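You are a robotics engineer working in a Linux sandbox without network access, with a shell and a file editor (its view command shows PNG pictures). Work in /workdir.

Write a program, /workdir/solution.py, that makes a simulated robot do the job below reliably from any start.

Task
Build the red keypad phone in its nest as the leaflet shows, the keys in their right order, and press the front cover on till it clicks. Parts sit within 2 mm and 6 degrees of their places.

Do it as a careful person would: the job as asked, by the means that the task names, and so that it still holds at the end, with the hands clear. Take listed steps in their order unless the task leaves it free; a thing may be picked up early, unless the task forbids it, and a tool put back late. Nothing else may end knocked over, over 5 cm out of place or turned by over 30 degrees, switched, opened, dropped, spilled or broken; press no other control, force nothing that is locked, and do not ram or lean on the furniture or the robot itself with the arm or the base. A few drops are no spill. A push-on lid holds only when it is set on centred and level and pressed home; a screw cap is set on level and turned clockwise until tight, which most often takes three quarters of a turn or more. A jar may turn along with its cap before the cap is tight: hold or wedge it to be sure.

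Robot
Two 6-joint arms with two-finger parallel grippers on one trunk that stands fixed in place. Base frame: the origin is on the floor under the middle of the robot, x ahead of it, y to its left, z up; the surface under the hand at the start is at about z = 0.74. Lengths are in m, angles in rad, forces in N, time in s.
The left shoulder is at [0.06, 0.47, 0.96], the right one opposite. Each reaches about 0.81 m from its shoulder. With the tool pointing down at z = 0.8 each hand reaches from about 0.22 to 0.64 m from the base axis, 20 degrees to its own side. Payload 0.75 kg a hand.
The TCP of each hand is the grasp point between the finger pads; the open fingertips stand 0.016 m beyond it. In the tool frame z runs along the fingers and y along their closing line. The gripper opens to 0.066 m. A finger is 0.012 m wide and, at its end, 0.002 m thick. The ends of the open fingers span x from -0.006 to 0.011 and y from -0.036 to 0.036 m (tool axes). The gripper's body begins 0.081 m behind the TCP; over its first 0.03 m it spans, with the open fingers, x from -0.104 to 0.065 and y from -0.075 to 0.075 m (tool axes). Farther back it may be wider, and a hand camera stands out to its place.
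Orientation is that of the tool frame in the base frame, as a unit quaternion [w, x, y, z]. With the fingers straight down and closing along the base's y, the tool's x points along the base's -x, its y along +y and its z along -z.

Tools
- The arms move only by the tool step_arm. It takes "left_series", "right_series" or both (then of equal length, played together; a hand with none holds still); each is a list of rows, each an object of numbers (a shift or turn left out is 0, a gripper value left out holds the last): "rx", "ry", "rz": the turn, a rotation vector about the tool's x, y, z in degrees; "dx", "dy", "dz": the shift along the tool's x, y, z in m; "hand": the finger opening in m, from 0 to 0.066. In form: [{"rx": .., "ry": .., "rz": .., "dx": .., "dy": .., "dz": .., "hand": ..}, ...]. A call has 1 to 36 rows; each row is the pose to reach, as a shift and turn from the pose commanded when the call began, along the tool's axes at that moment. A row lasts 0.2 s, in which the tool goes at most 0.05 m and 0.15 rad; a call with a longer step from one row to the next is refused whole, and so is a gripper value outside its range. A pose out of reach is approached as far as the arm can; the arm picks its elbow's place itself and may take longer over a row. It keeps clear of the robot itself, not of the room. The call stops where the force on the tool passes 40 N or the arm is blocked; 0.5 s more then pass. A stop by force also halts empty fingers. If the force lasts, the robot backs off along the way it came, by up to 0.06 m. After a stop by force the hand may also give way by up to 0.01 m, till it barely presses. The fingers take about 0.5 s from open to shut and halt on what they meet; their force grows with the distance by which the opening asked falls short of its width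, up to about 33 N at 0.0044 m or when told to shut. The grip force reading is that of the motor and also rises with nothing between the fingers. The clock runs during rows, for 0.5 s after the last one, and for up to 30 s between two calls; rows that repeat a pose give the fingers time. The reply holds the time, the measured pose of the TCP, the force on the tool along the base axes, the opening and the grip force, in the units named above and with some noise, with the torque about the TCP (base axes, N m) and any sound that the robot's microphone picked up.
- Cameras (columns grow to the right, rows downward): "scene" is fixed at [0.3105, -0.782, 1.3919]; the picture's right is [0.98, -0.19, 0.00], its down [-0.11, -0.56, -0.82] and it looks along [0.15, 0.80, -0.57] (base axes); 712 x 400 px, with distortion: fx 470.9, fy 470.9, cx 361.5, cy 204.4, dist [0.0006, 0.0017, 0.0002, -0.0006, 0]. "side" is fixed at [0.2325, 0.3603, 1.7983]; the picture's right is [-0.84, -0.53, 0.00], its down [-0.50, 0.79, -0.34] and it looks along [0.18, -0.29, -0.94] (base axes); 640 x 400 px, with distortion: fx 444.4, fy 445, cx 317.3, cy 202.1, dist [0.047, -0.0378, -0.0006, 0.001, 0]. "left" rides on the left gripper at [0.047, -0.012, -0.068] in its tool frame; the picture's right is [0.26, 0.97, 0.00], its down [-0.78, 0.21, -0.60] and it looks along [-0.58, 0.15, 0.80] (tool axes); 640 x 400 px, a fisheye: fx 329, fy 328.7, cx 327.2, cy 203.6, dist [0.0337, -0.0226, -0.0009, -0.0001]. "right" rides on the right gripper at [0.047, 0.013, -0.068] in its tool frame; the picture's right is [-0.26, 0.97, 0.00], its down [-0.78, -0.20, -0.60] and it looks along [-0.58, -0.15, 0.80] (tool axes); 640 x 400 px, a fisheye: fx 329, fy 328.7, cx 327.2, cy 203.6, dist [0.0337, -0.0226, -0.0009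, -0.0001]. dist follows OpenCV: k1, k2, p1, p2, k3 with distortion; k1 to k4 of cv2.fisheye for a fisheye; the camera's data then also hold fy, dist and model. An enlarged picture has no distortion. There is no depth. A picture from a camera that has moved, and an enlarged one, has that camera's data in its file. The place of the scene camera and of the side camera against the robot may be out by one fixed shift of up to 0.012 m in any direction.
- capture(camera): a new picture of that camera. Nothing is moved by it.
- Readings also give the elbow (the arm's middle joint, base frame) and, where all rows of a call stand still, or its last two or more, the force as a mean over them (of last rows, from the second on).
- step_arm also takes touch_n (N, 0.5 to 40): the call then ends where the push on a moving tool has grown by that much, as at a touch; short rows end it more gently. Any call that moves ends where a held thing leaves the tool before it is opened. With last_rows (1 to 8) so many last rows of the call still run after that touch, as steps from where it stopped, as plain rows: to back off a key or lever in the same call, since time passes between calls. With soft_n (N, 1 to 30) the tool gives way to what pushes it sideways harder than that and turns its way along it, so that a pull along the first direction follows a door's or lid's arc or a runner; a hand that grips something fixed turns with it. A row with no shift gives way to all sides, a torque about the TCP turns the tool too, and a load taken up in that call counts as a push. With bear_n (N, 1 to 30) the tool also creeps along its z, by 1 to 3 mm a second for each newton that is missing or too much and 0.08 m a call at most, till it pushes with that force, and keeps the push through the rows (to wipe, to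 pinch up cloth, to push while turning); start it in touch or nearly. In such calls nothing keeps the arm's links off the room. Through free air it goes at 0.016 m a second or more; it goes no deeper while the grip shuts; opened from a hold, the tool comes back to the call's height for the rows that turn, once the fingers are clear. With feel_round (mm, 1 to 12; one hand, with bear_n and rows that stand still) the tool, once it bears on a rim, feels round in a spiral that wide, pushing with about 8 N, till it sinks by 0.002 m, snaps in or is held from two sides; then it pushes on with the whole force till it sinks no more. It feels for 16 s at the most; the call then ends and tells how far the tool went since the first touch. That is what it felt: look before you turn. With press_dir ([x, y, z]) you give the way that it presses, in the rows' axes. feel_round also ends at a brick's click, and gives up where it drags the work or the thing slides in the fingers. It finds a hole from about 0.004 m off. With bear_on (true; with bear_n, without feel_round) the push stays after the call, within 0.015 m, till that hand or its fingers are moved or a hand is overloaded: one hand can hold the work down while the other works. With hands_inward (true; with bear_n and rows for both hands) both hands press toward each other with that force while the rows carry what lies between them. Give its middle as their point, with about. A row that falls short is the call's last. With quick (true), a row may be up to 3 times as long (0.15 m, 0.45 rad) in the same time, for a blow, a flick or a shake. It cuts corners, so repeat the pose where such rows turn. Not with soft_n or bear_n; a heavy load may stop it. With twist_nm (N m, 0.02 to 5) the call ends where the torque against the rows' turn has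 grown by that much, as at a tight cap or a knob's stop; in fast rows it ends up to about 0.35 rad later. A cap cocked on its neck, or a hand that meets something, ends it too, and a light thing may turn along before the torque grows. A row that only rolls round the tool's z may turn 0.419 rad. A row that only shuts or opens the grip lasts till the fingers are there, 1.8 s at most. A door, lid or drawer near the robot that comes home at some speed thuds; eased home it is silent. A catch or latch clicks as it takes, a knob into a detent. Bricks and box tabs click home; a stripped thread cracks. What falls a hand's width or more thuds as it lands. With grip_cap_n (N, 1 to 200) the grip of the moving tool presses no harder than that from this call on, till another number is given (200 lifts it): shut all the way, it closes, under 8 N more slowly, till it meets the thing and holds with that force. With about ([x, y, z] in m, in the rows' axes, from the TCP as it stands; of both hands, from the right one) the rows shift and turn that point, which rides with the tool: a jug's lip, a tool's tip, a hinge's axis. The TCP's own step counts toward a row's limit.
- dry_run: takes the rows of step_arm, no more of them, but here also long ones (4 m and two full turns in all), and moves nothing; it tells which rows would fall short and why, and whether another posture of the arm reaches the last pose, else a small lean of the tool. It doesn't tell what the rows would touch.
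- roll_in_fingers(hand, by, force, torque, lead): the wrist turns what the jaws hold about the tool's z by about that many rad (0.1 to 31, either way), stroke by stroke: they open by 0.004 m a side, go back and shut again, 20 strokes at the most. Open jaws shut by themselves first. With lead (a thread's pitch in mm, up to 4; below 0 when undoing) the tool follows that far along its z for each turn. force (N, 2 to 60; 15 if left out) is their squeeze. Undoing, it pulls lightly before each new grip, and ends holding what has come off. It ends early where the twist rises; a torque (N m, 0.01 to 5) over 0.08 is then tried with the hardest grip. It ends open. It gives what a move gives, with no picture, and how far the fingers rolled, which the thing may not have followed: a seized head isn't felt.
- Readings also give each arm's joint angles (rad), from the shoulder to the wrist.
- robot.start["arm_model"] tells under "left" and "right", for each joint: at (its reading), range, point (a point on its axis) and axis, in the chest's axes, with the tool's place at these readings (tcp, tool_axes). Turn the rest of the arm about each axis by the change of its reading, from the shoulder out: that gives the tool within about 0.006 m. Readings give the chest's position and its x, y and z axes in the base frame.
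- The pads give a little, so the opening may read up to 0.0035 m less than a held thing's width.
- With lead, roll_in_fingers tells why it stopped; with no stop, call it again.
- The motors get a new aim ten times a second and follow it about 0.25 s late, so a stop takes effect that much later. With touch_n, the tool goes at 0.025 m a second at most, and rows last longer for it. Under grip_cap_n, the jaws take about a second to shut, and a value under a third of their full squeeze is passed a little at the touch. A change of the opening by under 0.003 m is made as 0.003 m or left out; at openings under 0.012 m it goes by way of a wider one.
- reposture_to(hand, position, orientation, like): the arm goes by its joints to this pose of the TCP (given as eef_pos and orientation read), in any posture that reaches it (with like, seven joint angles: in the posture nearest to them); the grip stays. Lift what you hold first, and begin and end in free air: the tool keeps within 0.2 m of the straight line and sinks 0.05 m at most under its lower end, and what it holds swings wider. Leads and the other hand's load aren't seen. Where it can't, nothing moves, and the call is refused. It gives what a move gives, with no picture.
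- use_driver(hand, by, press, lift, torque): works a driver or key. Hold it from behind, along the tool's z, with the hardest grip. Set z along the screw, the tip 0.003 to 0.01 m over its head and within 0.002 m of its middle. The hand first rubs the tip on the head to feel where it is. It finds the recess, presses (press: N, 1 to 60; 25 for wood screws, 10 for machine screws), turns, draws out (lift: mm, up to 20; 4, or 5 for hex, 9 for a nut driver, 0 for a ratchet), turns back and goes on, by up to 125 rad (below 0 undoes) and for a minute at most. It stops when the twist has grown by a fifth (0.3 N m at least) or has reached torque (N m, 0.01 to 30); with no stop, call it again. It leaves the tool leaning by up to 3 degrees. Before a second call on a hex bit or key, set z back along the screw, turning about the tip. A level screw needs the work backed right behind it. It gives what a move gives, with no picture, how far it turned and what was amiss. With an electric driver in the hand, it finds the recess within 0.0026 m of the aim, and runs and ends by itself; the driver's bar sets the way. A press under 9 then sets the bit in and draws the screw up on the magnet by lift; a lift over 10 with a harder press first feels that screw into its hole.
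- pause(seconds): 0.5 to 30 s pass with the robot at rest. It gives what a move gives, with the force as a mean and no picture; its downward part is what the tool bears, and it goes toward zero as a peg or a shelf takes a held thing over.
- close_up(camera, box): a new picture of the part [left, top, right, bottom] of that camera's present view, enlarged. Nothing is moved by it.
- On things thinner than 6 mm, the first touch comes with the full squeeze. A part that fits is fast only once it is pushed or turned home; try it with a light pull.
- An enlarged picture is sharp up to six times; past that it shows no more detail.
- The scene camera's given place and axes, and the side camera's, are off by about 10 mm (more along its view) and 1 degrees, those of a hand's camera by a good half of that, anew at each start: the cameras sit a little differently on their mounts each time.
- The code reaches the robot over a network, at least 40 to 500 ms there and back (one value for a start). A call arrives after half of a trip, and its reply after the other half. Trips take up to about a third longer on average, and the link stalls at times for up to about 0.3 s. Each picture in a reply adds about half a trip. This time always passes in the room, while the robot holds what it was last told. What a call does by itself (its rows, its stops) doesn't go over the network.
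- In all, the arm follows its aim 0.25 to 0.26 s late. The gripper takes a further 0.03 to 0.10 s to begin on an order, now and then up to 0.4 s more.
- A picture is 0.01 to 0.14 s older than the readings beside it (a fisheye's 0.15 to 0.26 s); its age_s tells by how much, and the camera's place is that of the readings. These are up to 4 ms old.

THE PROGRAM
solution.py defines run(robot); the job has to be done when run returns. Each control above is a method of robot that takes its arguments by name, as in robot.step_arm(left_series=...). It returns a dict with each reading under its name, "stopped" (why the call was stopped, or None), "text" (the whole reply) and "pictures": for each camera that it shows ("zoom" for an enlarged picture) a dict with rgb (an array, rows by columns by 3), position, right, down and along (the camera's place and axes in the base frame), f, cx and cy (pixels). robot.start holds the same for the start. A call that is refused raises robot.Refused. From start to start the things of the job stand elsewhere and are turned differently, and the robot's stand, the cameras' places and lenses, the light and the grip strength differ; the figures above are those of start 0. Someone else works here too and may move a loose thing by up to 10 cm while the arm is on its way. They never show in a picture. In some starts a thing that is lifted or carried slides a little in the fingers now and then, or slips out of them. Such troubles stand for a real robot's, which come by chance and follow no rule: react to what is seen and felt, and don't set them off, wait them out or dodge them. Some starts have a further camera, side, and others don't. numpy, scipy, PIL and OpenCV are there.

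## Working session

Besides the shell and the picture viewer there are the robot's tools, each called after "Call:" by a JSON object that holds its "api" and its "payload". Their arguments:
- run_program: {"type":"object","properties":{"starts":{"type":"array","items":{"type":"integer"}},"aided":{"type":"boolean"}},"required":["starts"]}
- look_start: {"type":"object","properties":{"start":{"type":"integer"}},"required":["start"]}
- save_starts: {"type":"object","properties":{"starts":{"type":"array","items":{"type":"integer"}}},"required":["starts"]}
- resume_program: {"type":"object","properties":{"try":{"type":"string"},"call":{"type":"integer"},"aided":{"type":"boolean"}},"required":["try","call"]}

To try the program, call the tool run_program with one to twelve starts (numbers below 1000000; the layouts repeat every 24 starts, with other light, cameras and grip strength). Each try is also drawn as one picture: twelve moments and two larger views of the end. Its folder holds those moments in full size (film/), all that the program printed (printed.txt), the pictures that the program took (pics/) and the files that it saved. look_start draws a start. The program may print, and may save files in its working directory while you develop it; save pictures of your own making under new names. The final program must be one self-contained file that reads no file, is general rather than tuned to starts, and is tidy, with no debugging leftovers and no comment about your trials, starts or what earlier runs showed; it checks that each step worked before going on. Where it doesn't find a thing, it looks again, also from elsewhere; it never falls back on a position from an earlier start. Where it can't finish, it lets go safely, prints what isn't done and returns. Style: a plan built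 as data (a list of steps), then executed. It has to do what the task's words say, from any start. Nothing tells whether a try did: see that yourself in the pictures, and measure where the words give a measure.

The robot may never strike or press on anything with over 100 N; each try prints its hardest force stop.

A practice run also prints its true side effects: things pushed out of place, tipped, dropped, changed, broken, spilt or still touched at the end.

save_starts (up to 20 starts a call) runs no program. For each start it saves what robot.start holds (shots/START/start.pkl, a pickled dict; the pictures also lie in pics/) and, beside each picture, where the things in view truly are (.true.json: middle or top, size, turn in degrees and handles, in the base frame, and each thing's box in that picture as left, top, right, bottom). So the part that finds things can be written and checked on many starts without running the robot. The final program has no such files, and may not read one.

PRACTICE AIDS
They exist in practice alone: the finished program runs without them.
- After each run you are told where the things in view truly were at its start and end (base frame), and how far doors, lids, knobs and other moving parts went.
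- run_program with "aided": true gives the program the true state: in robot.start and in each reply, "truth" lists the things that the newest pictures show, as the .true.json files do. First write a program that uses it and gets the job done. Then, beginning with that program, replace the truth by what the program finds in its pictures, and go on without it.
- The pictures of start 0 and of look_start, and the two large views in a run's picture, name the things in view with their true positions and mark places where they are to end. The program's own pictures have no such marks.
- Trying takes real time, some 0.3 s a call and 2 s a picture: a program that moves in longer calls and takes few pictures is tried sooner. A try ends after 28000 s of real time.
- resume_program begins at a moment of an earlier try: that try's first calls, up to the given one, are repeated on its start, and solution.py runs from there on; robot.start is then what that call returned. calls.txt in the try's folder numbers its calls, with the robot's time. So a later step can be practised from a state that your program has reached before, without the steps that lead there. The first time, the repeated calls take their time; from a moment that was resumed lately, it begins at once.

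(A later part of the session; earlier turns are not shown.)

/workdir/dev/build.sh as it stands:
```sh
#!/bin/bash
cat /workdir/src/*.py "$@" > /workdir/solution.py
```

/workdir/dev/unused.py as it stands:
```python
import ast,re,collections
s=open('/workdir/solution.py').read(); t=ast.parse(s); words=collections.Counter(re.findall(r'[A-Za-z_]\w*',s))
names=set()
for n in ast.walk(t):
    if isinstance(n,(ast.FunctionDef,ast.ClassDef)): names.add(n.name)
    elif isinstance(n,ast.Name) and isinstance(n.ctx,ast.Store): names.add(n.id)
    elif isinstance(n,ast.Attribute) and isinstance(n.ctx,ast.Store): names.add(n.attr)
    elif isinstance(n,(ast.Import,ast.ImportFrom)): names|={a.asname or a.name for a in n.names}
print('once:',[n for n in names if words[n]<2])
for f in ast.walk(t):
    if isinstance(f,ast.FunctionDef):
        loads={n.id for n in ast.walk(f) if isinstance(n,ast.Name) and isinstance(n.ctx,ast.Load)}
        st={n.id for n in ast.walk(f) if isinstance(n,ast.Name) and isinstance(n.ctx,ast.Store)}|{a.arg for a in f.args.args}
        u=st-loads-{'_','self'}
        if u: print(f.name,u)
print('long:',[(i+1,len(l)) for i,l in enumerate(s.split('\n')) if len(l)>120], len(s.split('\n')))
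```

```bash
cd /workdir/src; cat 1_geometry.py; sed -n 1,400p 4_arm.py
```

```text
"""Build the red keypad phone in its nest.

The hand cameras are calibrated against the fingers and the nest, the parts are found by
fitting their shapes to pictures, and each is carried to its seat and checked there.
Poses are 4 x 4 matrices in the base frame; lengths are in m unless they are marked mm.
"""
import contextlib
import copy
import functools
import itertools
from dataclasses import dataclass, replace

import cv2
import numpy as np
from scipy.optimize import least_squares
from scipy.spatial.transform import Rotation

cv2.setNumThreads(1)

MM = 0.001
DEG = np.pi / 180
UP = np.array([0.0, 0.0, 1.0])


class Trouble(Exception):
    """Something did not go as it should."""


class Stopped(Trouble):
    """The robot ended a move early."""


class Lost(Trouble):
    """A part is not where it was expected."""


# ---------------------------------------------------------------- poses

def turn(vector):
    """The rotation matrix of a rotation vector."""
    return cv2.Rodrigues(np.array(vector, float))[0]


def turn_vector(matrix):
    return cv2.Rodrigues(np.ascontiguousarray(matrix))[0].ravel()


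def about_x(angle):
    c, s = np.cos(angle), np.sin(angle)
    return np.array([[1.0, 0, 0], [0, c, -s], [0, s, c]])


def about_y(angle):
    c, s = np.cos(angle), np.sin(angle)
    return np.array([[c, 0, s], [0, 1.0, 0], [-s, 0, c]])


def about_z(angle):
    c, s = np.cos(angle), np.sin(angle)
    return np.array([[c, -s, 0], [s, c, 0], [0, 0, 1.0]])


def pose(rotation=None, position=(0, 0, 0)):
    result = np.eye(4)
    result[:3, 3] = position
    if rotation is not None:
        result[:3, :3] = rotation
    return result


def inverse(frame):
    return pose(frame[:3, :3].T, -frame[:3, :3].T @ frame[:3, 3])


def carry(frame, points):
    """Points given in a frame, in the frame that it stands in."""
    return np.asarray(points) @ frame[:3, :3].T + frame[:3, 3]


def shifted(frame, shift):
    return pose(frame[:3, :3], frame[:3, 3] + shift)


def turned_about(point, rotation):
    return pose(rotation, point - rotation @ point)


def twist(numbers):
    """The pose of six numbers: a shift and a rotation vector."""
    return pose(turn(numbers[3:]), numbers[:3])


def difference(first, second):
    """The six numbers that lead from one pose to another, in the axes of the first."""
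    step = inverse(first) @ second
    return np.concatenate([step[:3, 3], turn_vector(step[:3, :3])])


def tilt_of(frame):
    return np.arccos(np.clip(frame[2, 2], -1, 1))


def yaw_of(frame):
    return np.arctan2(frame[1, 0], frame[0, 0])


def unit(vector):
    return np.asarray(vector, float) / np.linalg.norm(vector)


def from_quaternion(quaternion):
    w, axis = quaternion[0], np.array(quaternion[1:], float)
    size = np.linalg.norm(axis)
    return turn(axis / max(size, 1e-12) * 2 * np.arctan2(size, w))


def to_quaternion(matrix):
    vector = turn_vector(matrix)
    angle = np.linalg.norm(vector)
    return [float(np.cos(angle / 2))] + (vector / max(angle, 1e-12) * np.sin(angle / 2)).tolist()


# ---------------------------------------------------------------- kinematics

SHOULDER = {"left": np.array([0.06, 0.47, 0.96]), "right": np.array([0.06, -0.47, 0.96])}
UPPER_ARM = np.array([0.06, 0.0, 0.3])
FOREARM = 0.3
HAND = 0.2
JOINT_MIN = np.array([-3.0, -1.8, 0.45, -2.6, 0.25, -2.95])
JOINT_MAX = np.array([3.0, 1.235, 3.0, 2.6, 2.0, 2.95])
FINGERS_DOWN = np.diag([-1.0, 1.0, -1.0])
TIP = np.array([0.0041, 0.0, 0.016])


def chain(side, joints):
    """The tool's pose, with the axes of the six joints and a point on each."""
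    waist = about_z(joints[0])
    upper = waist @ about_y(joints[1])
    fore = upper @ about_y(joints[2])
    rolled = fore @ about_z(joints[3])
    hand = rolled @ about_y(joints[4]) @ about_z(joints[5])
    shoulder = SHOULDER[side]
    elbow = shoulder + upper @ UPPER_ARM
    wrist = elbow + fore[:, 2] * FOREARM
    axes = np.array([UP, upper[:, 1], fore[:, 1], fore[:, 2], rolled[:, 1], hand[:, 2]])
    points = np.array([shoulder, shoulder, elbow, wrist, wrist, wrist])
    return pose(hand, wrist + hand[:, 2] * HAND), axes, points


def tool_at(side, joints):
    return chain(side, joints)[0]


def joints_at(side, tool):
    """The joints for a tool pose; the arm is stretched where the pose is too far."""
    wrist = tool[:3, 3] - HAND * tool[:3, 2] - SHOULDER[side]
    upper, crank = np.linalg.norm(UPPER_ARM), np.arctan2(UPPER_ARM[0], UPPER_ARM[2])
    bend = np.arccos(np.clip((wrist @ wrist - upper ** 2 - FOREARM ** 2) / (2 * upper * FOREARM), -1, 1))
    waist = np.arctan2(wrist[1], wrist[0])
    slope = np.arctan2(np.hypot(wrist[0], wrist[1]), wrist[2])
    lift = slope - np.arctan2(FOREARM * np.sin(bend), upper + FOREARM * np.cos(bend)) - crank
    rest = (about_z(waist) @ about_y(lift + bend + crank)).T @ tool[:3, :3]
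    return np.array([waist, lift, bend + crank, np.arctan2(rest[1, 2], rest[0, 2]),
                     np.arccos(np.clip(rest[2, 2], -1, 1)), np.arctan2(rest[2, 1], -rest[2, 0])])


def in_range(joints, slack=0.0):
    return bool((joints > JOINT_MIN + slack).all() and (joints < JOINT_MAX - slack).all())


def jacobian(side, joints, point):
    """How a point on the tool moves, and the tool turns, with each joint."""
    _, axes, points = chain(side, joints)
    return np.hstack([np.cross(axes, point - points), axes]).T


def tool_pose(position, yaw=0.0, lean=0.0):
    """Fingers down, turned about the vertical and leaning about their closing line."""
    return pose(about_z(yaw) @ FINGERS_DOWN @ about_y(lean), position)



# ---------------------------------------------------------------- free space

FLOOR_PLAN = (np.array([0.1, -0.75]), np.array([1.0, 0.75]))
PLAN_CELL = 1 * MM
RACK_HEIGHT = 0.011
LEAFLET_SLOPE = 2.6
STEEP_VIEW = np.cos(50 * DEG)
PLATFORM_CELLS = 75
PLATFORM_HEIGHT = 0.13
NEAREST_WALL = 0.63


class Terrain:
    """Heights over a grid that lies in the x-y plane of a frame."""

    def __init__(self, frame, low, cell, heights):
        self.to_local, self.low, self.cell, self.heights = inverse(frame), low, cell, heights

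    def cells(self, points):
        local = carry(self.to_local, points)
        index = np.clip((local[..., :2] - self.low) / self.cell, 0, np.array(self.heights.shape) - 1).astype(int)
        return (index[..., 0], index[..., 1]), local[..., 2]

    def at(self, points):
        return self.heights[self.cells(points)[0]]

    def gaps(self, points):
        index, heights = self.cells(points)
        return heights - self.heights[index]

    def add_box(self, shape, place):
        grid = np.meshgrid(*(np.linspace(-0.5, 0.5, 2 + int(size / self.cell * 1.5)) * size for size in shape.size))
        index, heights = self.cells(carry(place, np.reshape(grid, (3, -1)).T + shape.middle))
        np.maximum.at(self.heights, index, heights)


def relief_of(shape, place):
    """The heights of a shape that lies level, in fine detail."""
    cell, low = 0.2 * MM, np.array([-0.056, -0.091])
    heights = np.full(np.round(-2 * low / cell).astype(int), -1, np.float32)
    layers = [slab.rings(level) for slab in shape.slabs
              for level in ([slab.top] if slab.top_outline is None else np.linspace(slab.bottom, slab.top, 5))]
    for rings in sorted(layers, key=lambda rings: rings[0][0, 2]):
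        cv2.fillPoly(heights, [np.int32(np.round(((ring[:, :2] - low) / cell - 0.5) * 16)[:, ::-1]) for ring in rings],
                     float(rings[0][0, 2]), cv2.LINE_8, 4)
    return Terrain(place, low, cell, heights)


def widened(mask, width):
    return cv2.dilate(np.uint8(mask), np.ones((2 * round(width / PLAN_CELL) + 1,) * 2, np.uint8)) > 0


class Table:
    """Where the pictures have shown bare mat, and what stands in the hands' way."""

    def __init__(self, height):
        self.height = height
        size = tuple(np.round((FLOOR_PLAN[1] - FLOOR_PLAN[0]) / PLAN_CELL).astype(int))
        self.bare, self.once_bare, self.seen, self.nest, self.fixed = (np.zeros(size, bool) for _ in range(5))
        self.leaflet = np.zeros(size, np.float32)
        self.clutter = self.terrain(np.full(size, 0.03, np.float32))

    def terrain(self, heights):
        return Terrain(pose(None, UP * self.height), FLOOR_PLAN[0], PLAN_CELL, heights)

    def height_under(self, shape, place):
        """The table's height as a part that touches it shows it best, else as the nest does."""
        lowest = carry(place, shape.corners)[:, 2].min()
        return lowest if lowest < self.height + 2.5 * MM else self.height

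    def footprint(self, shape, place):
        mask = np.zeros(self.bare.shape, np.uint8)
        cells = np.int32((carry(place, shape.corners)[:, :2] - FLOOR_PLAN[0]) / PLAN_CELL)
        return cv2.fillConvexPoly(mask, cv2.convexHull(cells[:, ::-1].copy()), 1) > 0

    def note(self, picture):
        """Add a picture and return the cells that it shows.

        Mat once seen stays bare, unless a thing shows up well away from all known things.
        """
        rows, columns = np.ogrid[:picture.size[1], :picture.size[0]]
        right, down = (columns - picture.centre[0]) / picture.focal, (rows - picture.centre[1]) / picture.focal
        slopes = -picture.camera[2, :3]
        steep = (slopes[0] * right + slopes[1] * down + slopes[2]) / np.sqrt(right ** 2 + down ** 2 + 1) > STEEP_VIEW
        marks = np.uint8((1 + (hues_in(picture) == MAT)) * (steep & ~hidden_in(picture)))
        seen = inverse(picture.camera) @ pose(None, [*(FLOOR_PLAN[0] + PLAN_CELL / 2), self.height])
        lens = np.array([[picture.focal, 0, picture.centre[0]], [0, picture.focal, picture.centre[1]], [0, 0, 1]])
        marks = cv2.warpPerspective(marks, lens @ (seen[:3, [1, 0, 3]] * (PLAN_CELL, PLAN_CELL, 1)),
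                                    self.bare.shape[::-1], flags=cv2.INTER_NEAREST | cv2.WARP_INVERSE_MAP)
        covered = marks == 1
        new = cv2.erode(np.uint8(covered & ~widened(~self.bare, 0.016)), np.ones((3, 3), np.uint8))
        self.bare = (self.bare | (marks == 2)) & ~(covered & widened(new, 0.018))
        self.once_bare |= self.bare
        self.seen |= marks > 0
        return marks > 0

    def vacate(self, shape, place):
        """A part has been lifted from this pose: the mat is bare there, unless the part lay on a rack."""
        covered = self.footprint(shape, place)
        self.bare |= widened(covered, 0.015) & self.once_bare
        if carry(place, shape.corners)[:, 2].max() < self.height + shape.size[2] + 2.5 * MM:
            self.bare |= widened(covered, 2 * MM)

    def redraw(self, pictures):
        """Forget what was known and go by these pictures."""
        self.bare[:] = self.once_bare[:] = self.seen[:] = False
        for picture in pictures:
            self.note(picture.arm.posed(picture))

    def find_leaflet(self, nest):
        """Whatever covers a wide area beyond the nest's middle is taken to rise steeply from its near edge."""
        self.nest = self.footprint(NEST, nest)
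        self.fixed = ~self.bare & self.seen & ~widened(self.nest, 0.02)
        covered = np.uint8(self.fixed[::4, ::4])
        covered[:int((nest[0, 3] - FLOOR_PLAN[0][0]) / PLAN_CELL / 4)] = 0
        wide = cv2.morphologyEx(covered, cv2.MORPH_OPEN, np.ones((13, 41), np.uint8))
        behind = np.cumsum(np.maximum.accumulate(cv2.dilate(wide, np.ones((3, 9), np.uint8)), axis=0), axis=0)
        self.leaflet = cv2.resize(np.float32(behind * 4 * PLAN_CELL * LEAFLET_SLOPE), self.bare.shape[::-1],
                                  interpolation=cv2.INTER_NEAREST)
        self.furnish([])

    def ground(self, things):
        """The heights of everything but the nest, given the (shape, pose) pairs of the loose parts."""
        racks = cv2.GaussianBlur(np.float32(~self.bare & ~widened(self.nest, 0.006)), (0, 0), 1.0)
        ground = self.terrain(np.maximum(np.clip(racks * 1.4 - 0.2, 0, 1) * np.float32(RACK_HEIGHT), self.leaflet))
        ground.heights[:PLATFORM_CELLS] = PLATFORM_HEIGHT
        mat_end = np.flatnonzero(self.once_bare.sum(axis=0) > 20).max(initial=0)
        ground.heights[:, max(mat_end, round((NEAREST_WALL - FLOOR_PLAN[0][1]) / PLAN_CELL)):] = 1.0
        for shape, place in things:
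            ground.add_box(shape, place)
        return ground

    def furnish(self, things):
        """Set the heights that moves through free air keep away from."""
        heights = np.maximum(self.ground(things).heights, (self.nest | ~self.seen) * np.float32(0.024))
        self.clutter = self.terrain(cv2.dilate(heights, np.ones((17, 17), np.uint8)))

    def may_hold(self, shape, taken, with_nest):
        """A test for the points at which a shape's middle may lie, apart from these (shape, pose) pairs."""
        mat = cv2.fillConvexPoly(np.zeros(self.bare.shape, np.uint8),
                                 cv2.convexHull(cv2.findNonZero(np.uint8(self.once_bare))), 1) > 0
        free = (self.leaflet == 0) & self.seen & ~widened(~mat, 0.02) & (with_nest | ~widened(self.nest, 0.004))
        free[:PLATFORM_CELLS + 20] = False
        mask = widened(~self.bare & free, max(0.012, 0.8 * shape.radius)) & widened(free, 0.008)
        for other in taken:
            mask &= ~self.footprint(*other)
        return self.terrain(mask).at

    def open_spots(self, radius, near, things):
        """Points near another, each with bare mat this far round it."""
        free = self.bare & (self.ground(things).heights < 0.5 * MM) & ~self.nest
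        room = cv2.distanceTransform(np.uint8(free), cv2.DIST_L2, 3)[::10, ::10] * PLAN_CELL
        spots = FLOOR_PLAN[0] + 10 * PLAN_CELL * np.argwhere(room > min(radius, 0.9 * room.max()))
        chosen = []
        for spot in spots[np.argsort(np.linalg.norm(spots - near, axis=1))]:
            if len(chosen) < 3 and all(np.linalg.norm(spot - other) > 0.05 for other in chosen):
                chosen.append(spot)
        return [np.append(spot, self.height) for spot in chosen]


def box_points(x, y, z):
    """Points on the edges of a box."""
    grid = np.array(list(itertools.product(range(4), repeat=3)))
    grid = grid[np.isin(grid, (0, 3)).sum(axis=1) >= 2]
    low, high = np.array([x, y, z]).T
    return low + (high - low) * grid / 3


@functools.lru_cache(64)
def finger_points(opening, backs=(0, 2, 5, 10, 18, 30), margin=0.0):
    """Points round the fingers, in rings so many mm behind their tips."""
    rings = [np.column_stack([finger_section(max(back - UNSEEN_TIP, UNSEEN_TIP), side, opening, margin) * MM,
                              np.full(4, TIP[2] - back * MM)]) for back in backs for side in (1, -1)]
    return np.vstack([ring + (np.roll(ring, -1, 0) - ring) * share for ring in rings for share in (0, 0.25, 0.5, 0.75)])


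def finger_corners(*backs):
    return finger_points(WIDE_OPEN, backs).reshape(-1, 16, 3)[:, :4].reshape(-1, 3)


WIDE_OPEN = 0.066
PALM = np.vstack([box_points((-0.104, 0.03), (-0.035, 0.035), (-0.15, -0.081)),
                  box_points((-0.03, 0.03), (-0.075, 0.075), (-0.11, -0.081)),
                  box_points((0.035, 0.068), (-0.035, 0.035), (-0.11, -0.064)),
                  box_points((-0.03, 0.03), (-0.04, 0.04), (-0.22, -0.15)), finger_corners(70)])
OPEN_HAND = np.vstack([PALM, finger_corners(0, 30, 50), [TIP]])


# ---------------------------------------------------------------- the arms

CAMERA_MOUNT = {
    side: pose(turn(turn_vector(np.array([[0.256 * sign, 0.967, 0.0],
                                          [-0.776, 0.204 * sign, -0.597],
                                          [-0.578, 0.152 * sign, 0.802]]).T)),
               [0.047, -0.0125 * sign, -0.068])
    for side, sign in (("left", 1), ("right", -1))}
NEAREST_CAMERA_X = 0.2
JOINT_SIGNS = {"left": np.array([-1.0, 1, 1, -1, 1, -1]), "right": np.ones(6)}
JOINT_EFFORT = np.array([2.0, 2.0, 1.5, 0.7, 1.0, 0.5])

# A joint sticks while its command is within a band about the point where it just bears its
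# load, and creeps toward that point meanwhile.
STICK = np.array([0.16, 0.5, 0.53, 0.16, 0.25, 0.18]) * DEG
STICK_PER_METRE = np.array([0.0, 1.4, 0.0, 0.0, 0.0, 0.0]) * DEG
SAG = np.array([0.0, 0.0, 0.33, 0.0, 0.09, 0.0]) * DEG
SAG_PER_METRE = np.array([0.0, 2.9, 0.0, 0.0, 0.0, 0.0]) * DEG
CREEP_GAIN = np.array([2.0, 6.0, 2.5, 1.0, 1.0, 1.0])
STIFFNESS = np.array([100.0, 265.0, 227.0, 30.0, 80.0, 30.0])
LANDING_DRIFT = 0.7 * MM


class Arm:
    """One arm with its camera: its calibration, its commands and its last reading."""

    def __init__(self, robot, side, table):
        self.robot, self.side, self.table = robot, side, table
        self.lens = robot.start["pictures"][side]
        self.offsets = np.zeros(6)
        self.mount = CAMERA_MOUNT[side]
        self.load = np.zeros((0, 3))
        self.clicks = 0
        self.take(robot.start)
        self.lose_aim()

    def take(self, reply):
        self.reply = reply
        read = pose(from_quaternion(reply[self.side + "_orientation"]), reply[self.side + "_eef_pos"])
        self.read_joints = joints_at(self.side, read)
        self.opening, heard = reply[self.side + "_opening"], str(reply.get("heard"))
        self.clicks += ("click" in heard or "snap" in heard) - ("pop" in heard)

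    def lose_aim(self):
        """Guess the command from the reading, till the next absolute move sets it."""
        self.aim = self.aim_for(self.joints)
        self.aim_known = False

    @property
    def joints(self):
        return self.read_joints + self.offsets

    @property
    def tool(self):
        return tool_at(self.side, self.joints)

    def solve(self, tool, slack=0.0):
        """The joints for a tool pose, or None where it is out of reach."""
        joints = joints_at(self.side, tool)
        return joints if in_range(joints, slack) and in_range(joints - self.offsets) else None

    def aim_for(self, joints, urge=0.0):
        """The command at which the arm rests with these true joint angles, pulling this far toward a side."""
        tool, _, points = chain(self.side, joints)
        lever = np.linalg.norm(((points[3] + tool[:3, 3]) / 2 - points[0])[:2])
        stick = 0.95 * (STICK + STICK_PER_METRE * lever)
        return joints - self.offsets - SAG - SAG_PER_METRE * lever + np.clip(urge, -stick, stick)

    def play(self, aims, opening=None, **options):
        """Run commands, one a row."""
        aims = np.clip(aims, JOINT_MIN, JOINT_MAX)
        for first in range(0, len(aims), 30):
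            batch = aims[first:first + 30]
            start = tool_at(self.side, self.aim)
            rows = []
            for aim in batch:
                step = difference(start, tool_at(self.side, aim)) / [1, 1, 1, DEG, DEG, DEG]
                rows.append(dict(zip(("dx", "dy", "dz", "rx", "ry", "rz"), step.round(6).tolist())))
                if opening is not None:
                    rows[-1]["hand"] = float(np.clip(opening, 0, WIDE_OPEN))
            try:
                self.take(self.robot.step_arm(**{self.side + "_series": rows}, **options))
            except self.robot.Refused as refusal:
                raise Stopped("the %s arm refused a move: %s" % (self.side, refusal)) from refusal
            self.aim = batch[-1]
            if self.reply["stopped"] or any("out of reach" in key for key in self.reply):
                self.lose_aim()
                raise Stopped("the %s arm stopped: %s" % (self.side, self.reply["stopped"] or "out of reach"))

    def rows_to(self, aims, pace=1.0, last=None):
        """The way through these commands, cut into rows that the robot accepts."""
        rows, last = [], self.aim if last is None else last
        for aim in aims:
            count = 1
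            while True:
                part = [last + (aim - last) * (i + 1) / count for i in range(count)]
                tools = [tool_at(self.side, joints) for joints in [last] + part]
                steps = np.array([difference(a, b) for a, b in zip(tools, tools[1:])])
                size = max(np.linalg.norm(steps[:, :3], axis=1).max() / 0.04,
                           np.linalg.norm(steps[:, 3:], axis=1).max() / 0.14,
                           np.abs(aim - last).max() / count / 0.18) / pace
                if size <= 1:
                    break
                count = max(count + 1, int(count * size))
            rows, last = rows + part, aim
        return rows

    def fix_aim(self):
        """Repeat the command as an absolute move, after which it is known exactly."""
        tool = tool_at(self.side, self.aim)
        like = np.insert(self.aim * JOINT_SIGNS[self.side], 2, 0.0)
        with contextlib.suppress(self.robot.Refused):
            self.take(self.robot.reposture_to(hand=self.side, position=tool[:3, 3].tolist(),
                                              orientation=to_quaternion(tool[:3, :3]), like=like.tolist()))
            self.aim_known = True

    def clearance(self, joints):
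        """The least gap under the hand and its load."""
        return self.table.clutter.gaps(carry(tool_at(self.side, joints), np.vstack([OPEN_HAND, self.load]))).min()

    def raised(self, joints, height):
        """A posture with the tool higher by so much, drawn back as far as the reach demands."""
        tool = tool_at(self.side, joints)
        inward = unit((SHOULDER[self.side] - tool[:3, 3]) * (1, 1, 0))
        for back in np.arange(0.2, 1.5, 0.3) * height:
            lifted = self.solve(shifted(tool, UP * height + inward * back))
            if lifted is not None:
                return lifted
        return joints - np.array([0, 2 * height, 0, 0, 0, 0])

    def route(self, goal):
        """Postures that lead to the goal with the most room that there is to be had."""
        start, best = self.joints, None
        enough = min(0.02, self.clearance(start), self.clearance(goal)) - 0.002
        for height in (0.0, 0.03, 0.06, 0.1, 0.16, 0.24):
            way = [self.raised(start, height), self.raised(goal, height), goal] if height else [goal]
            room = min(self.clearance(a + (b - a) * share) for a, b in zip([start] + way, way)
                       for share in np.linspace(0, 1, 3 + int(np.abs(b - a).max() / 0.06)))
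            if room >= enough:
                return way
            if best is None or room > best[0]:
                best = room, way
        if best[0] < min(enough, 0) - 0.02:
            raise Trouble("no free way for the %s hand" % self.side)
        return best[1]

    def go(self, goal, opening=None):
        """Move through free air to a posture."""
        way = self.route(goal)
        aims = [self.aim_for(joints, joints - before) for joints, before in zip(way, [self.joints] + way)]
        uncapped = {"grip_cap_n": 200} if opening else {}
        self.play(self.rows_to(aims, 0.6 if len(self.load) else 1.0), opening, **uncapped)
        if not self.aim_known:
            self.fix_aim()

    def follow(self, way, opening=None, pace=0.25):
        """Go through nearby postures, after taking up the slack of the joints that have to move."""
        present = self.joints
        urge = CREEP_GAIN * (way[-1] - present)
        taut = self.rows_to([self.aim_for(present, 0.8 * CREEP_GAIN * (way[0] - present))])
        self.play(taut + self.rows_to([self.aim_for(joints, urge) for joints in way], pace, taut[-1]), opening)

    def slide(self, goal, opening=None):
        """Move the tool in a straight line to a pose."""
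        start = self.tool
        step = difference(start, goal)
        count = 1 + int(np.linalg.norm(step[:3]) / 0.01)
        self.follow([joints_at(self.side, start @ twist(step * (i + 1) / count)) for i in range(count)], opening)

    def miss(self, goal, point):
        """How far a point that rides with the tool, and the tool's turn, are from the goal's."""
        tool = self.tool
        return np.concatenate([carry(goal, point) - carry(tool, point), turn_vector(goal[:3, :3] @ tool[:3, :3].T)])

    def settle(self, goal, points, tolerance, yaw=0.0, steady=False):
        """Correct the command till points that ride with the tool are near their goals; return what is still missing.

        The tolerance is given along two level axes, turned by the yaw, and upward. To be steady,
        the points must also be bound to stay within it for a moment as the arm creeps on.
        """
        joints, middle, tries = joints_at(self.side, goal), points.mean(axis=0), 45 if steady else 20
        weights = np.repeat([1, max(np.linalg.norm(points - middle, axis=1).max(), 0.02)], 3)
        ease = np.array([1, 0.5, 1, 0.7, 0.7, 1])
        slopes = weights[:, None] * jacobian(self.side, joints, carry(goal, middle)) * ease
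        solver = ease[:, None] * np.linalg.solve(slopes.T @ slopes + 1e-5 * np.eye(6), slopes.T) * weights
        learnt, before = np.zeros(6), None
        for done in range(tries):
            now = (carry(goal, points) - carry(self.tool, points)) @ about_z(yaw) / tolerance
            off, limit = np.abs(now).max(), 1 + 1.5 * (done / tries) ** 2
            ahead = np.inf if before is None else np.abs(now + 0.7 * (now - before)).max()
            if off < limit and (ahead < limit or not steady):
                break
            if steady and off < 1.4 * limit and (before is None or ahead < off - 0.05):
                before = now
                self.play([self.aim])
                continue
            step = solver @ (self.miss(goal, middle) * (1, 1, 1, 0.5, 0.5, 0.7))
            self.play(self.rows_to([self.aim_for(joints, CREEP_GAIN * step) + learnt]))
            learnt, before = np.clip(learnt + np.clip(0.5 * step, -0.1 * DEG, 0.1 * DEG), -DEG, DEG), None
        else:
            self.aim_known = False
        return self.miss(goal, middle)

    def swing(self, point, rise):
        """Raise or lower a point that rides with the tool by the shoulder alone; the other joints stick meanwhile."""
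        joints = self.joints
        joints[1] += rise / jacobian(self.side, joints, carry(self.tool, point))[2, 1]
        self.follow([joints], pace=0.12)

    def land(self, goal, points, sideways):
```

```bash
cd /workdir/src; sed -n '401,$p' 4_arm.py; cat 5_finding.py
```

```text
        """Sink along the shoulder's arc to a goal where something stops the tool; return how far short that was."""
        middle = points.mean(axis=0)
        arc = jacobian(self.side, joints_at(self.side, goal), carry(goal, middle))[:3, 1]
        inward = unit((SHOULDER[self.side] - goal[:3, 3]) * (1, 1, 0))
        above = shifted(goal, arc / arc[2] * 8 * MM + inward * LANDING_DRIFT)
        if abs(self.miss(above, middle)[2]) > 3 * MM:
            self.slide(above)
        self.settle(above, points, (sideways, sideways, max(sideways, 1.3 * MM)))
        for press in (3.5 * MM, 7 * MM):
            self.swing(middle, self.miss(goal, middle)[2] - press)
            if self.miss(goal, middle)[2] > -0.7 * MM:
                break
        return -self.miss(goal, middle)[2]

    def push(self, joints, point, force):
        """Bear against a force with a point that rides with the tool, and that just touches in this posture."""
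        urge = -force @ jacobian(self.side, joints, carry(tool_at(self.side, joints), point))[:3] / STIFFNESS
        aim = self.aim_for(joints, urge) + urge
        self.play(self.rows_to([aim], 0.15) + [aim])
        return np.array(self.reply[self.side + "_force"])

    def relax(self):
        """Stop pressing, without moving."""
        self.play([self.aim_for(self.joints, np.array([0, -0.3 * DEG, 0, 0, 0, 0]))] * 2)

    def grip(self, opening, **options):
        """Work the fingers while the arm's command stays as it is."""
        self.play([self.aim] * 2, opening, **options)

    def photo(self, point=None, radius=0.0):
        """An enlarged picture of a ball about a point, or of the whole view."""
        self.take(self.robot.pause(seconds=0.5))
        tool, (height, width) = self.tool, self.lens["rgb"].shape[:2]
        camera, box = tool @ self.mount, np.array([0.5 * width - 0.55 * height, 0, 0.5 * width + 0.55 * height, height])
        if point is not None:
            seen = carry(inverse(camera), point)
            aside = np.hypot(seen[0], seen[1]) + 1e-9
            centre = self.lens["f"] * np.arctan2(aside, seen[2]) * seen[:2] / aside + (self.lens["cx"], self.lens["cy"])
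            half = np.clip(self.lens["f"] * np.arctan(radius / np.linalg.norm(seen)), 40, height / 2)
            centre = np.clip(centre, half, (width - half, height - half))
            box = np.concatenate([centre - half, centre + half])
        shot = self.robot.close_up(camera=self.side, box=[int(edge) for edge in box])["pictures"]["zoom"]
        picture = Picture(np.asarray(shot["rgb"], np.uint8), shot["f"], np.array([shot["cx"], shot["cy"]]), camera)
        picture.arm, picture.read_joints, picture.opening = self, self.read_joints, self.opening
        return self.posed(picture)

    def posed(self, picture):
        """A picture of this arm's camera, placed by the calibration as it is now."""
        tool = tool_at(self.side, picture.read_joints + self.offsets)
        picture.camera, picture.hiding = tool @ self.mount, [(fingers_shape(picture.opening, 0, 65, 0.7), tool)]
        return picture

    def viewpoint(self, point, distance, toward=UP, spin=None):
        """A posture whose camera sees a point from about this direction, between the open fingers."""
        postures, present = [], self.joints
        gaze = unit(carry(inverse(self.mount), TIP + (0.005, 0, 0)))
        to_tool = pose(about_x(np.pi) @ turn(np.cross(gaze, UP))) @ inverse(self.mount)
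        for slant, bearing in [(0, 0)] + list(itertools.product((13, 26, 39, 50), range(0, 360, 30))):
            aside = about_z(bearing * DEG) @ about_y(slant * DEG)
            off = np.arccos(np.clip(aside[:, 2] @ unit(toward), -1, 1))
            for roll, farther in itertools.product(np.arange(0, 360, 24) * DEG, (1.0, 1.3)):
                camera = pose(aside @ about_z(roll), point + aside[:, 2] * distance * farther)
                joints = self.solve(camera @ to_tool, 0.08)
                if joints is not None and camera[0, 3] > NEAREST_CAMERA_X:
                    effort = 0.25 * JOINT_EFFORT @ np.abs(joints - present) + 0.3 * abs(joints[3])
                    cost = 4 * off + 3 * (farther - 1) + effort
                    postures.append((cost + (0 if spin is None else abs(joints[5] - spin)), len(postures), joints))
        for _, _, joints in sorted(postures):
            if self.clearance(joints) > 0.015:
                return joints
        raise Trouble("the %s camera cannot be brought to look there" % self.side)

    def look(self, point, distance, radius, toward=UP, spin=None):
        self.go(self.viewpoint(point, distance, toward, spin), WIDE_OPEN)
        return self.photo(point, radius)

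    def park(self):
        outward, self.aim_known = 0.1 if self.side == "left" else -0.1, False
        self.go(np.array([outward, -0.55, 2.25, 0.0, 1.3, np.clip(self.joints[5], -1.5, 1.5)]))


# ---------------------------------------------------------------- calibration

OFFSET_DOUBT = np.array([1.5, 0.7, 0.7, 4.0, 2.5, 2.0]) * DEG
MOUNT_DOUBT = np.array([7 * MM] * 3 + [1.2 * DEG] * 3)
NEST_DOUBT = np.array([0.1, 0.1, 0.01, 0.05 * DEG, 0.05 * DEG, 1.0])


class Calibration:
    """The joints' offsets, the cameras' mounts and the nest's pose, from sights of the fingers and the nest."""

    def __init__(self, arms):
        self.arms, self.sights = arms, []
        self.numbers = np.zeros(12 * len(arms) + 6)
        self.doubt = np.concatenate([OFFSET_DOUBT, MOUNT_DOUBT] * len(arms) + [NEST_DOUBT])
        self.nest_guess, self.has_nest = np.eye(4), False

    def guess_nest(self, seen, height):
        self.nest_guess, self.has_nest = pose(about_z(yaw_of(seen)), [seen[0, 3], seen[1, 3], height]), True

    @property
    def nest(self):
        return self.nest_guess @ twist(self.numbers[-6:])

    def of_arm(self, arm, numbers):
        first = 12 * self.arms.index(arm)
        return numbers[first:first + 6], CAMERA_MOUNT[arm.side] @ twist(numbers[first + 6:first + 12])

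    def misses(self, numbers):
        result = [numbers / self.doubt]
        for arm, joints, seen, weight in self.sights:
            offsets, mount = self.of_arm(arm, numbers)
            thing = np.eye(4) if joints is None else (
                inverse(tool_at(arm.side, joints + offsets)) @ self.nest_guess @ twist(numbers[-6:]))
            result.append(weight @ difference(seen, inverse(mount) @ thing))
        return np.concatenate(result)

    def add(self, arm, picture, estimate, of_nest):
        seen = inverse(picture.camera) @ estimate.pose
        self.sights.append((arm, picture.read_joints if of_nest else None, seen,
                            np.linalg.cholesky(np.linalg.inv(estimate.covariance)).T))
        self.numbers = least_squares(self.misses, self.numbers, x_scale=self.doubt, loss="soft_l1", f_scale=2.5,
                                     max_nfev=12).x
        for each in self.arms:
            each.offsets, each.mount = self.of_arm(each, self.numbers)

    def add_fingers(self, arm):
        """Picture the fingers, half shut and open, to learn where the camera sits on the hand."""
        shifts = np.array(list(itertools.product((-0.016, -0.005, 0.005, 0.016), repeat=3)))
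        for opening in (0.028, WIDE_OPEN):
            arm.grip(opening)
            picture, tool = arm.photo(carry(arm.tool, TIP / 2), 0.05), arm.tool
            fingers, roots = fingers_shape(arm.opening, 0, 32), fingers_shape(arm.opening, 28, 65, 1.0)

            def fit_from(start, doubt, finest):
                picture.hiding = [(roots, start)]
                return fit(picture, fingers, Estimate(start, spread(0.01, 1.5 * DEG if finest > 1 else 0.1)), (),
                           spread(0.1 * MM, 0.3 * DEG), finest, Estimate(start, spread(doubt, 0)))

            best = max((fit_from(tool @ pose(None, shift), 0.006, 5) for shift in shifts), key=lambda e: e.score)
            best = fit_from(fit_from(best.pose, 2 * MM, 1).pose, 0.5 * MM, 1)
            if best.score < 0.55:
                return False
            self.add(arm, picture, best, of_nest=False)
            shifts = shifts[:1] * 0
        return True


# ---------------------------------------------------------------- finding parts

DIGIT_ROWS = tuple(name for name in SHAPES if name.startswith("row "))
ROUND = ("motor",)
SYMMETRY = {"motor": 360, "speaker": 2, "earpiece": 2}
LEAST_SCORE = 0.42
LEAST_LIKENESS = {"back shell": 0.35, "key frame": 0.25, "motor": 0.55, "display": 0.3}
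TINY, SMALL, MIDDLING = 0.015, 0.025, 0.035


def family_of(name):
    """The parts that look like this one but for their print."""
    return {other: SHAPES[other] for other in (DIGIT_ROWS if name in DIGIT_ROWS else [name])}


def faces_of(name):
    """The faces that a part is looked for with on top: a small one may have fallen any way."""
    return list(FACES) if SHAPES[name].radius < MIDDLING else ["top"]


def face_up(place):
    return max(FACES, key=lambda face: place[2, :3] @ FACES[face][2])


def resting(shape, rotation, spot):
    """The pose of a shape that is turned so and touches a surface at this spot."""
    corners = (shape.corners - shape.middle) @ rotation.T
    return pose(rotation, spot - UP * corners[:, 2].min() - rotation @ shape.middle)


def middle_of(name, estimate):
    return carry(estimate.pose, SHAPES[name].middle)


def squared_up(name, estimate, like):
    """Of the poses in which a symmetric part looks the same, the one that is turned most like another."""
    step = 2 * np.pi / SYMMETRY.get(name, 1)
    spin = about_z(np.round(yaw_of(inverse(estimate.pose) @ like) / step) * step)
    both = np.kron(np.eye(2), spin)
    return Estimate(estimate.pose @ pose(spin), both.T @ estimate.covariance @ both, estimate.score)


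def on_a_face(name, estimate):
    """The same estimate, but a round part that stands on its rim is spun till its x axis is level."""
    x, y, z = estimate.pose[2, :3]
    if name not in ROUND or abs(z) > 0.7:
        return estimate
    return squared_up(name, estimate, estimate.pose @ pose(about_z(np.arctan2(-x, y))))


def shows_top(picture, estimate):
    return unit(carry(inverse(estimate.pose), picture.camera[:3, 3]))[2] > 0.35


def conviction(picture, name, estimate):
    """How well a picture bears out a part, from 0 to 1."""
    shape = SHAPES[name]
    if estimate.score < LEAST_SCORE:
        return 0.0
    if shows_top(picture, estimate):
        alike, least = likeness(picture, shape, estimate.pose), LEAST_LIKENESS.get(name, 0.65)
    elif shape.radius > SMALL and abs(estimate.pose[2, 2]) < 0.3:
        alike, least = likeness(picture, shape, estimate.pose), 0.7
    else:
        alike, least = standing_out(picture, shape, estimate.pose), max(0.5, 0.33 / estimate.score)
    return estimate.score * alike if alike > least else 0.0


def rests_near(name, estimate, height):
    return -0.014 < carry(estimate.pose, SHAPES[name].corners)[:, 2].min() - height < 0.035


def sightings_in(pictures, family, face, height, allowed, behind):
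    """The convincing sightings of a family's members, as (conviction, name, estimate)."""
    shape = next(iter(family.values()))
    guesses = [(guess, picture) for picture in pictures
               for guess in search(picture, shape, face, height + 0.004, allowed, 2 + len(family), behind)]
    sightings = []
    for guess, picture in sorted(guesses, key=lambda pair: -pair[0].score)[:6 + 5 * len(family)]:
        name, seen = recognise(picture, family, guess, behind)
        if rests_near(name, seen, height) and allowed(middle_of(name, seen)):
            sightings.append((conviction(picture, name, seen), name, seen))
    return [sighting for sighting in sightings if sighting[0] > 0]


def find_parts(pictures, names, known, table, phone=()):
    """For each of the named parts that the pictures seem to show, where it may be, the likeliest place first.

    The nest is searched too if it is given, as a list of one (shape, pose) pair.
    """
    found = {}
    for upright, name in itertools.product((True, False), sorted(names, key=lambda name: -SHAPES[name].radius)):
        if name in found:
            continue
        others = {**known, **{other: places[0] for other, places in found.items() if face_up(places[0].pose) == "top"}}
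        taken = [(SHAPES[other], seen.pose) for other, seen in others.items()]
        allowed = table.may_hold(SHAPES[name], taken, bool(phone))
        family = family_of(name) if upright else {name: SHAPES[name]}
        sightings = [sighting for face in faces_of(name) if (face == "top") == upright
                     for sighting in sightings_in(pictures, family, face, table.height, allowed, phone)]
        for _, member, seen in sorted(sightings, key=lambda sighting: -sighting[0]):
            if member in names and all(np.linalg.norm((seen.pose - other.pose)[:2, 3]) > 0.015
                                       for other in found.get(member, ())):
                found.setdefault(member, []).append(seen)
    return found


def tilted_variants(name, guess):
    """A guess, and for a small part the same one leaning steeply to each side."""
    middle = SHAPES[name].middle
    axes = [guess.pose[:3, :3].T @ axis for axis in (guess.pose[:3, 0], np.cross(UP, guess.pose[:3, 0]))]
    leans = [turn(axis * angle) for axis in axes for angle in (-45 * DEG, 45 * DEG) if SHAPES[name].radius < SMALL]
    return [guess] + [Estimate(guess.pose @ turned_about(middle, lean), spread(3 * MM, 15 * DEG)) for lean in leans]


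def in_both(pictures, name, guess, behind):
    """A part as two pictures from different sides show it: (conviction, name, estimate)."""
    first, second = pictures
    name, seen = recognise(first, family_of(name), guess, behind)
    if seen.score < LEAST_SCORE:
        return 0.0, name, seen
    shape, ray = SHAPES[name], unit(seen.pose[:3, 3] - first.camera[:3, 3])
    other = max((fit(second, shape, Estimate(shifted(seen.pose, ray * depth * MM), spread(4 * MM, 6 * DEG)), behind)
                 for depth in ((0, -4, 4) if shape.radius < SMALL else (0,))), key=lambda estimate: estimate.score)
    both = fused(seen, other)
    near = Estimate(both.pose, spread(0.5 * MM, DEG))
    checks = [(picture, fit(picture, shape, near, behind)) for picture in pictures]
    (least, poorer), (most, better) = sorted(((conviction(check[0], name, check[1]), check) for check in checks),
                                             key=lambda pair: pair[0])
    one_will_do = shows_top(*better) and poorer[1].score > 0.6 * LEAST_SCORE
    return max(least, one_will_do * most / 2), name, both


def study(pictures, name, guess, height, behind=()):
    """The best account of what lies near a guess, from two close pictures."""
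    centre, shape = middle_of(name, guess), SHAPES[name]
    ground, orders = max(centre[2] - shape.middle[2], height), (pictures, pictures[::-1])

    def best_of(guesses, order):
        return max([best] + [in_both(order, name, each, behind) for each in guesses], key=lambda account: account[0])

    best = 0.0, name, guess
    for order in orders:
        best = best_of([guess], order)
    for face, order in itertools.product(faces_of(name), orders):
        if best[0] > 0.4 and tilt_of(best[2].pose) < 35 * DEG:
            break
        for other in search(order[0], shape, face, ground, lambda points: np.hypot(*(points - centre).T[:2]) < 0.025,
                            1, behind):
            best = best_of(tilted_variants(name, other), order)
    for order in orders if shape.radius < TINY and best[0] < 0.2 else ():
        best = best_of([Estimate(resting(shape, about_z(yaw) @ FACES[face], np.append(centre[:2], ground)),
                                 spread(3 * MM, 15 * DEG))
                        for face in ("near side", "foot") for yaw in np.arange(0, 180, 30) * DEG], order)
    return best
```

```bash
cd /workdir/dev; ./build.sh; python unused.py; grep -n -E "open\(|pickle|log\(|truth|import os" ../solution.py | head; cp ../solution.py /tmp/solution_049.py; md5sum ../solution.py
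```

```text
once: []
long: [] 2739
d1fe10ac1d83a400f957b22edb96523a  ../solution.py
```

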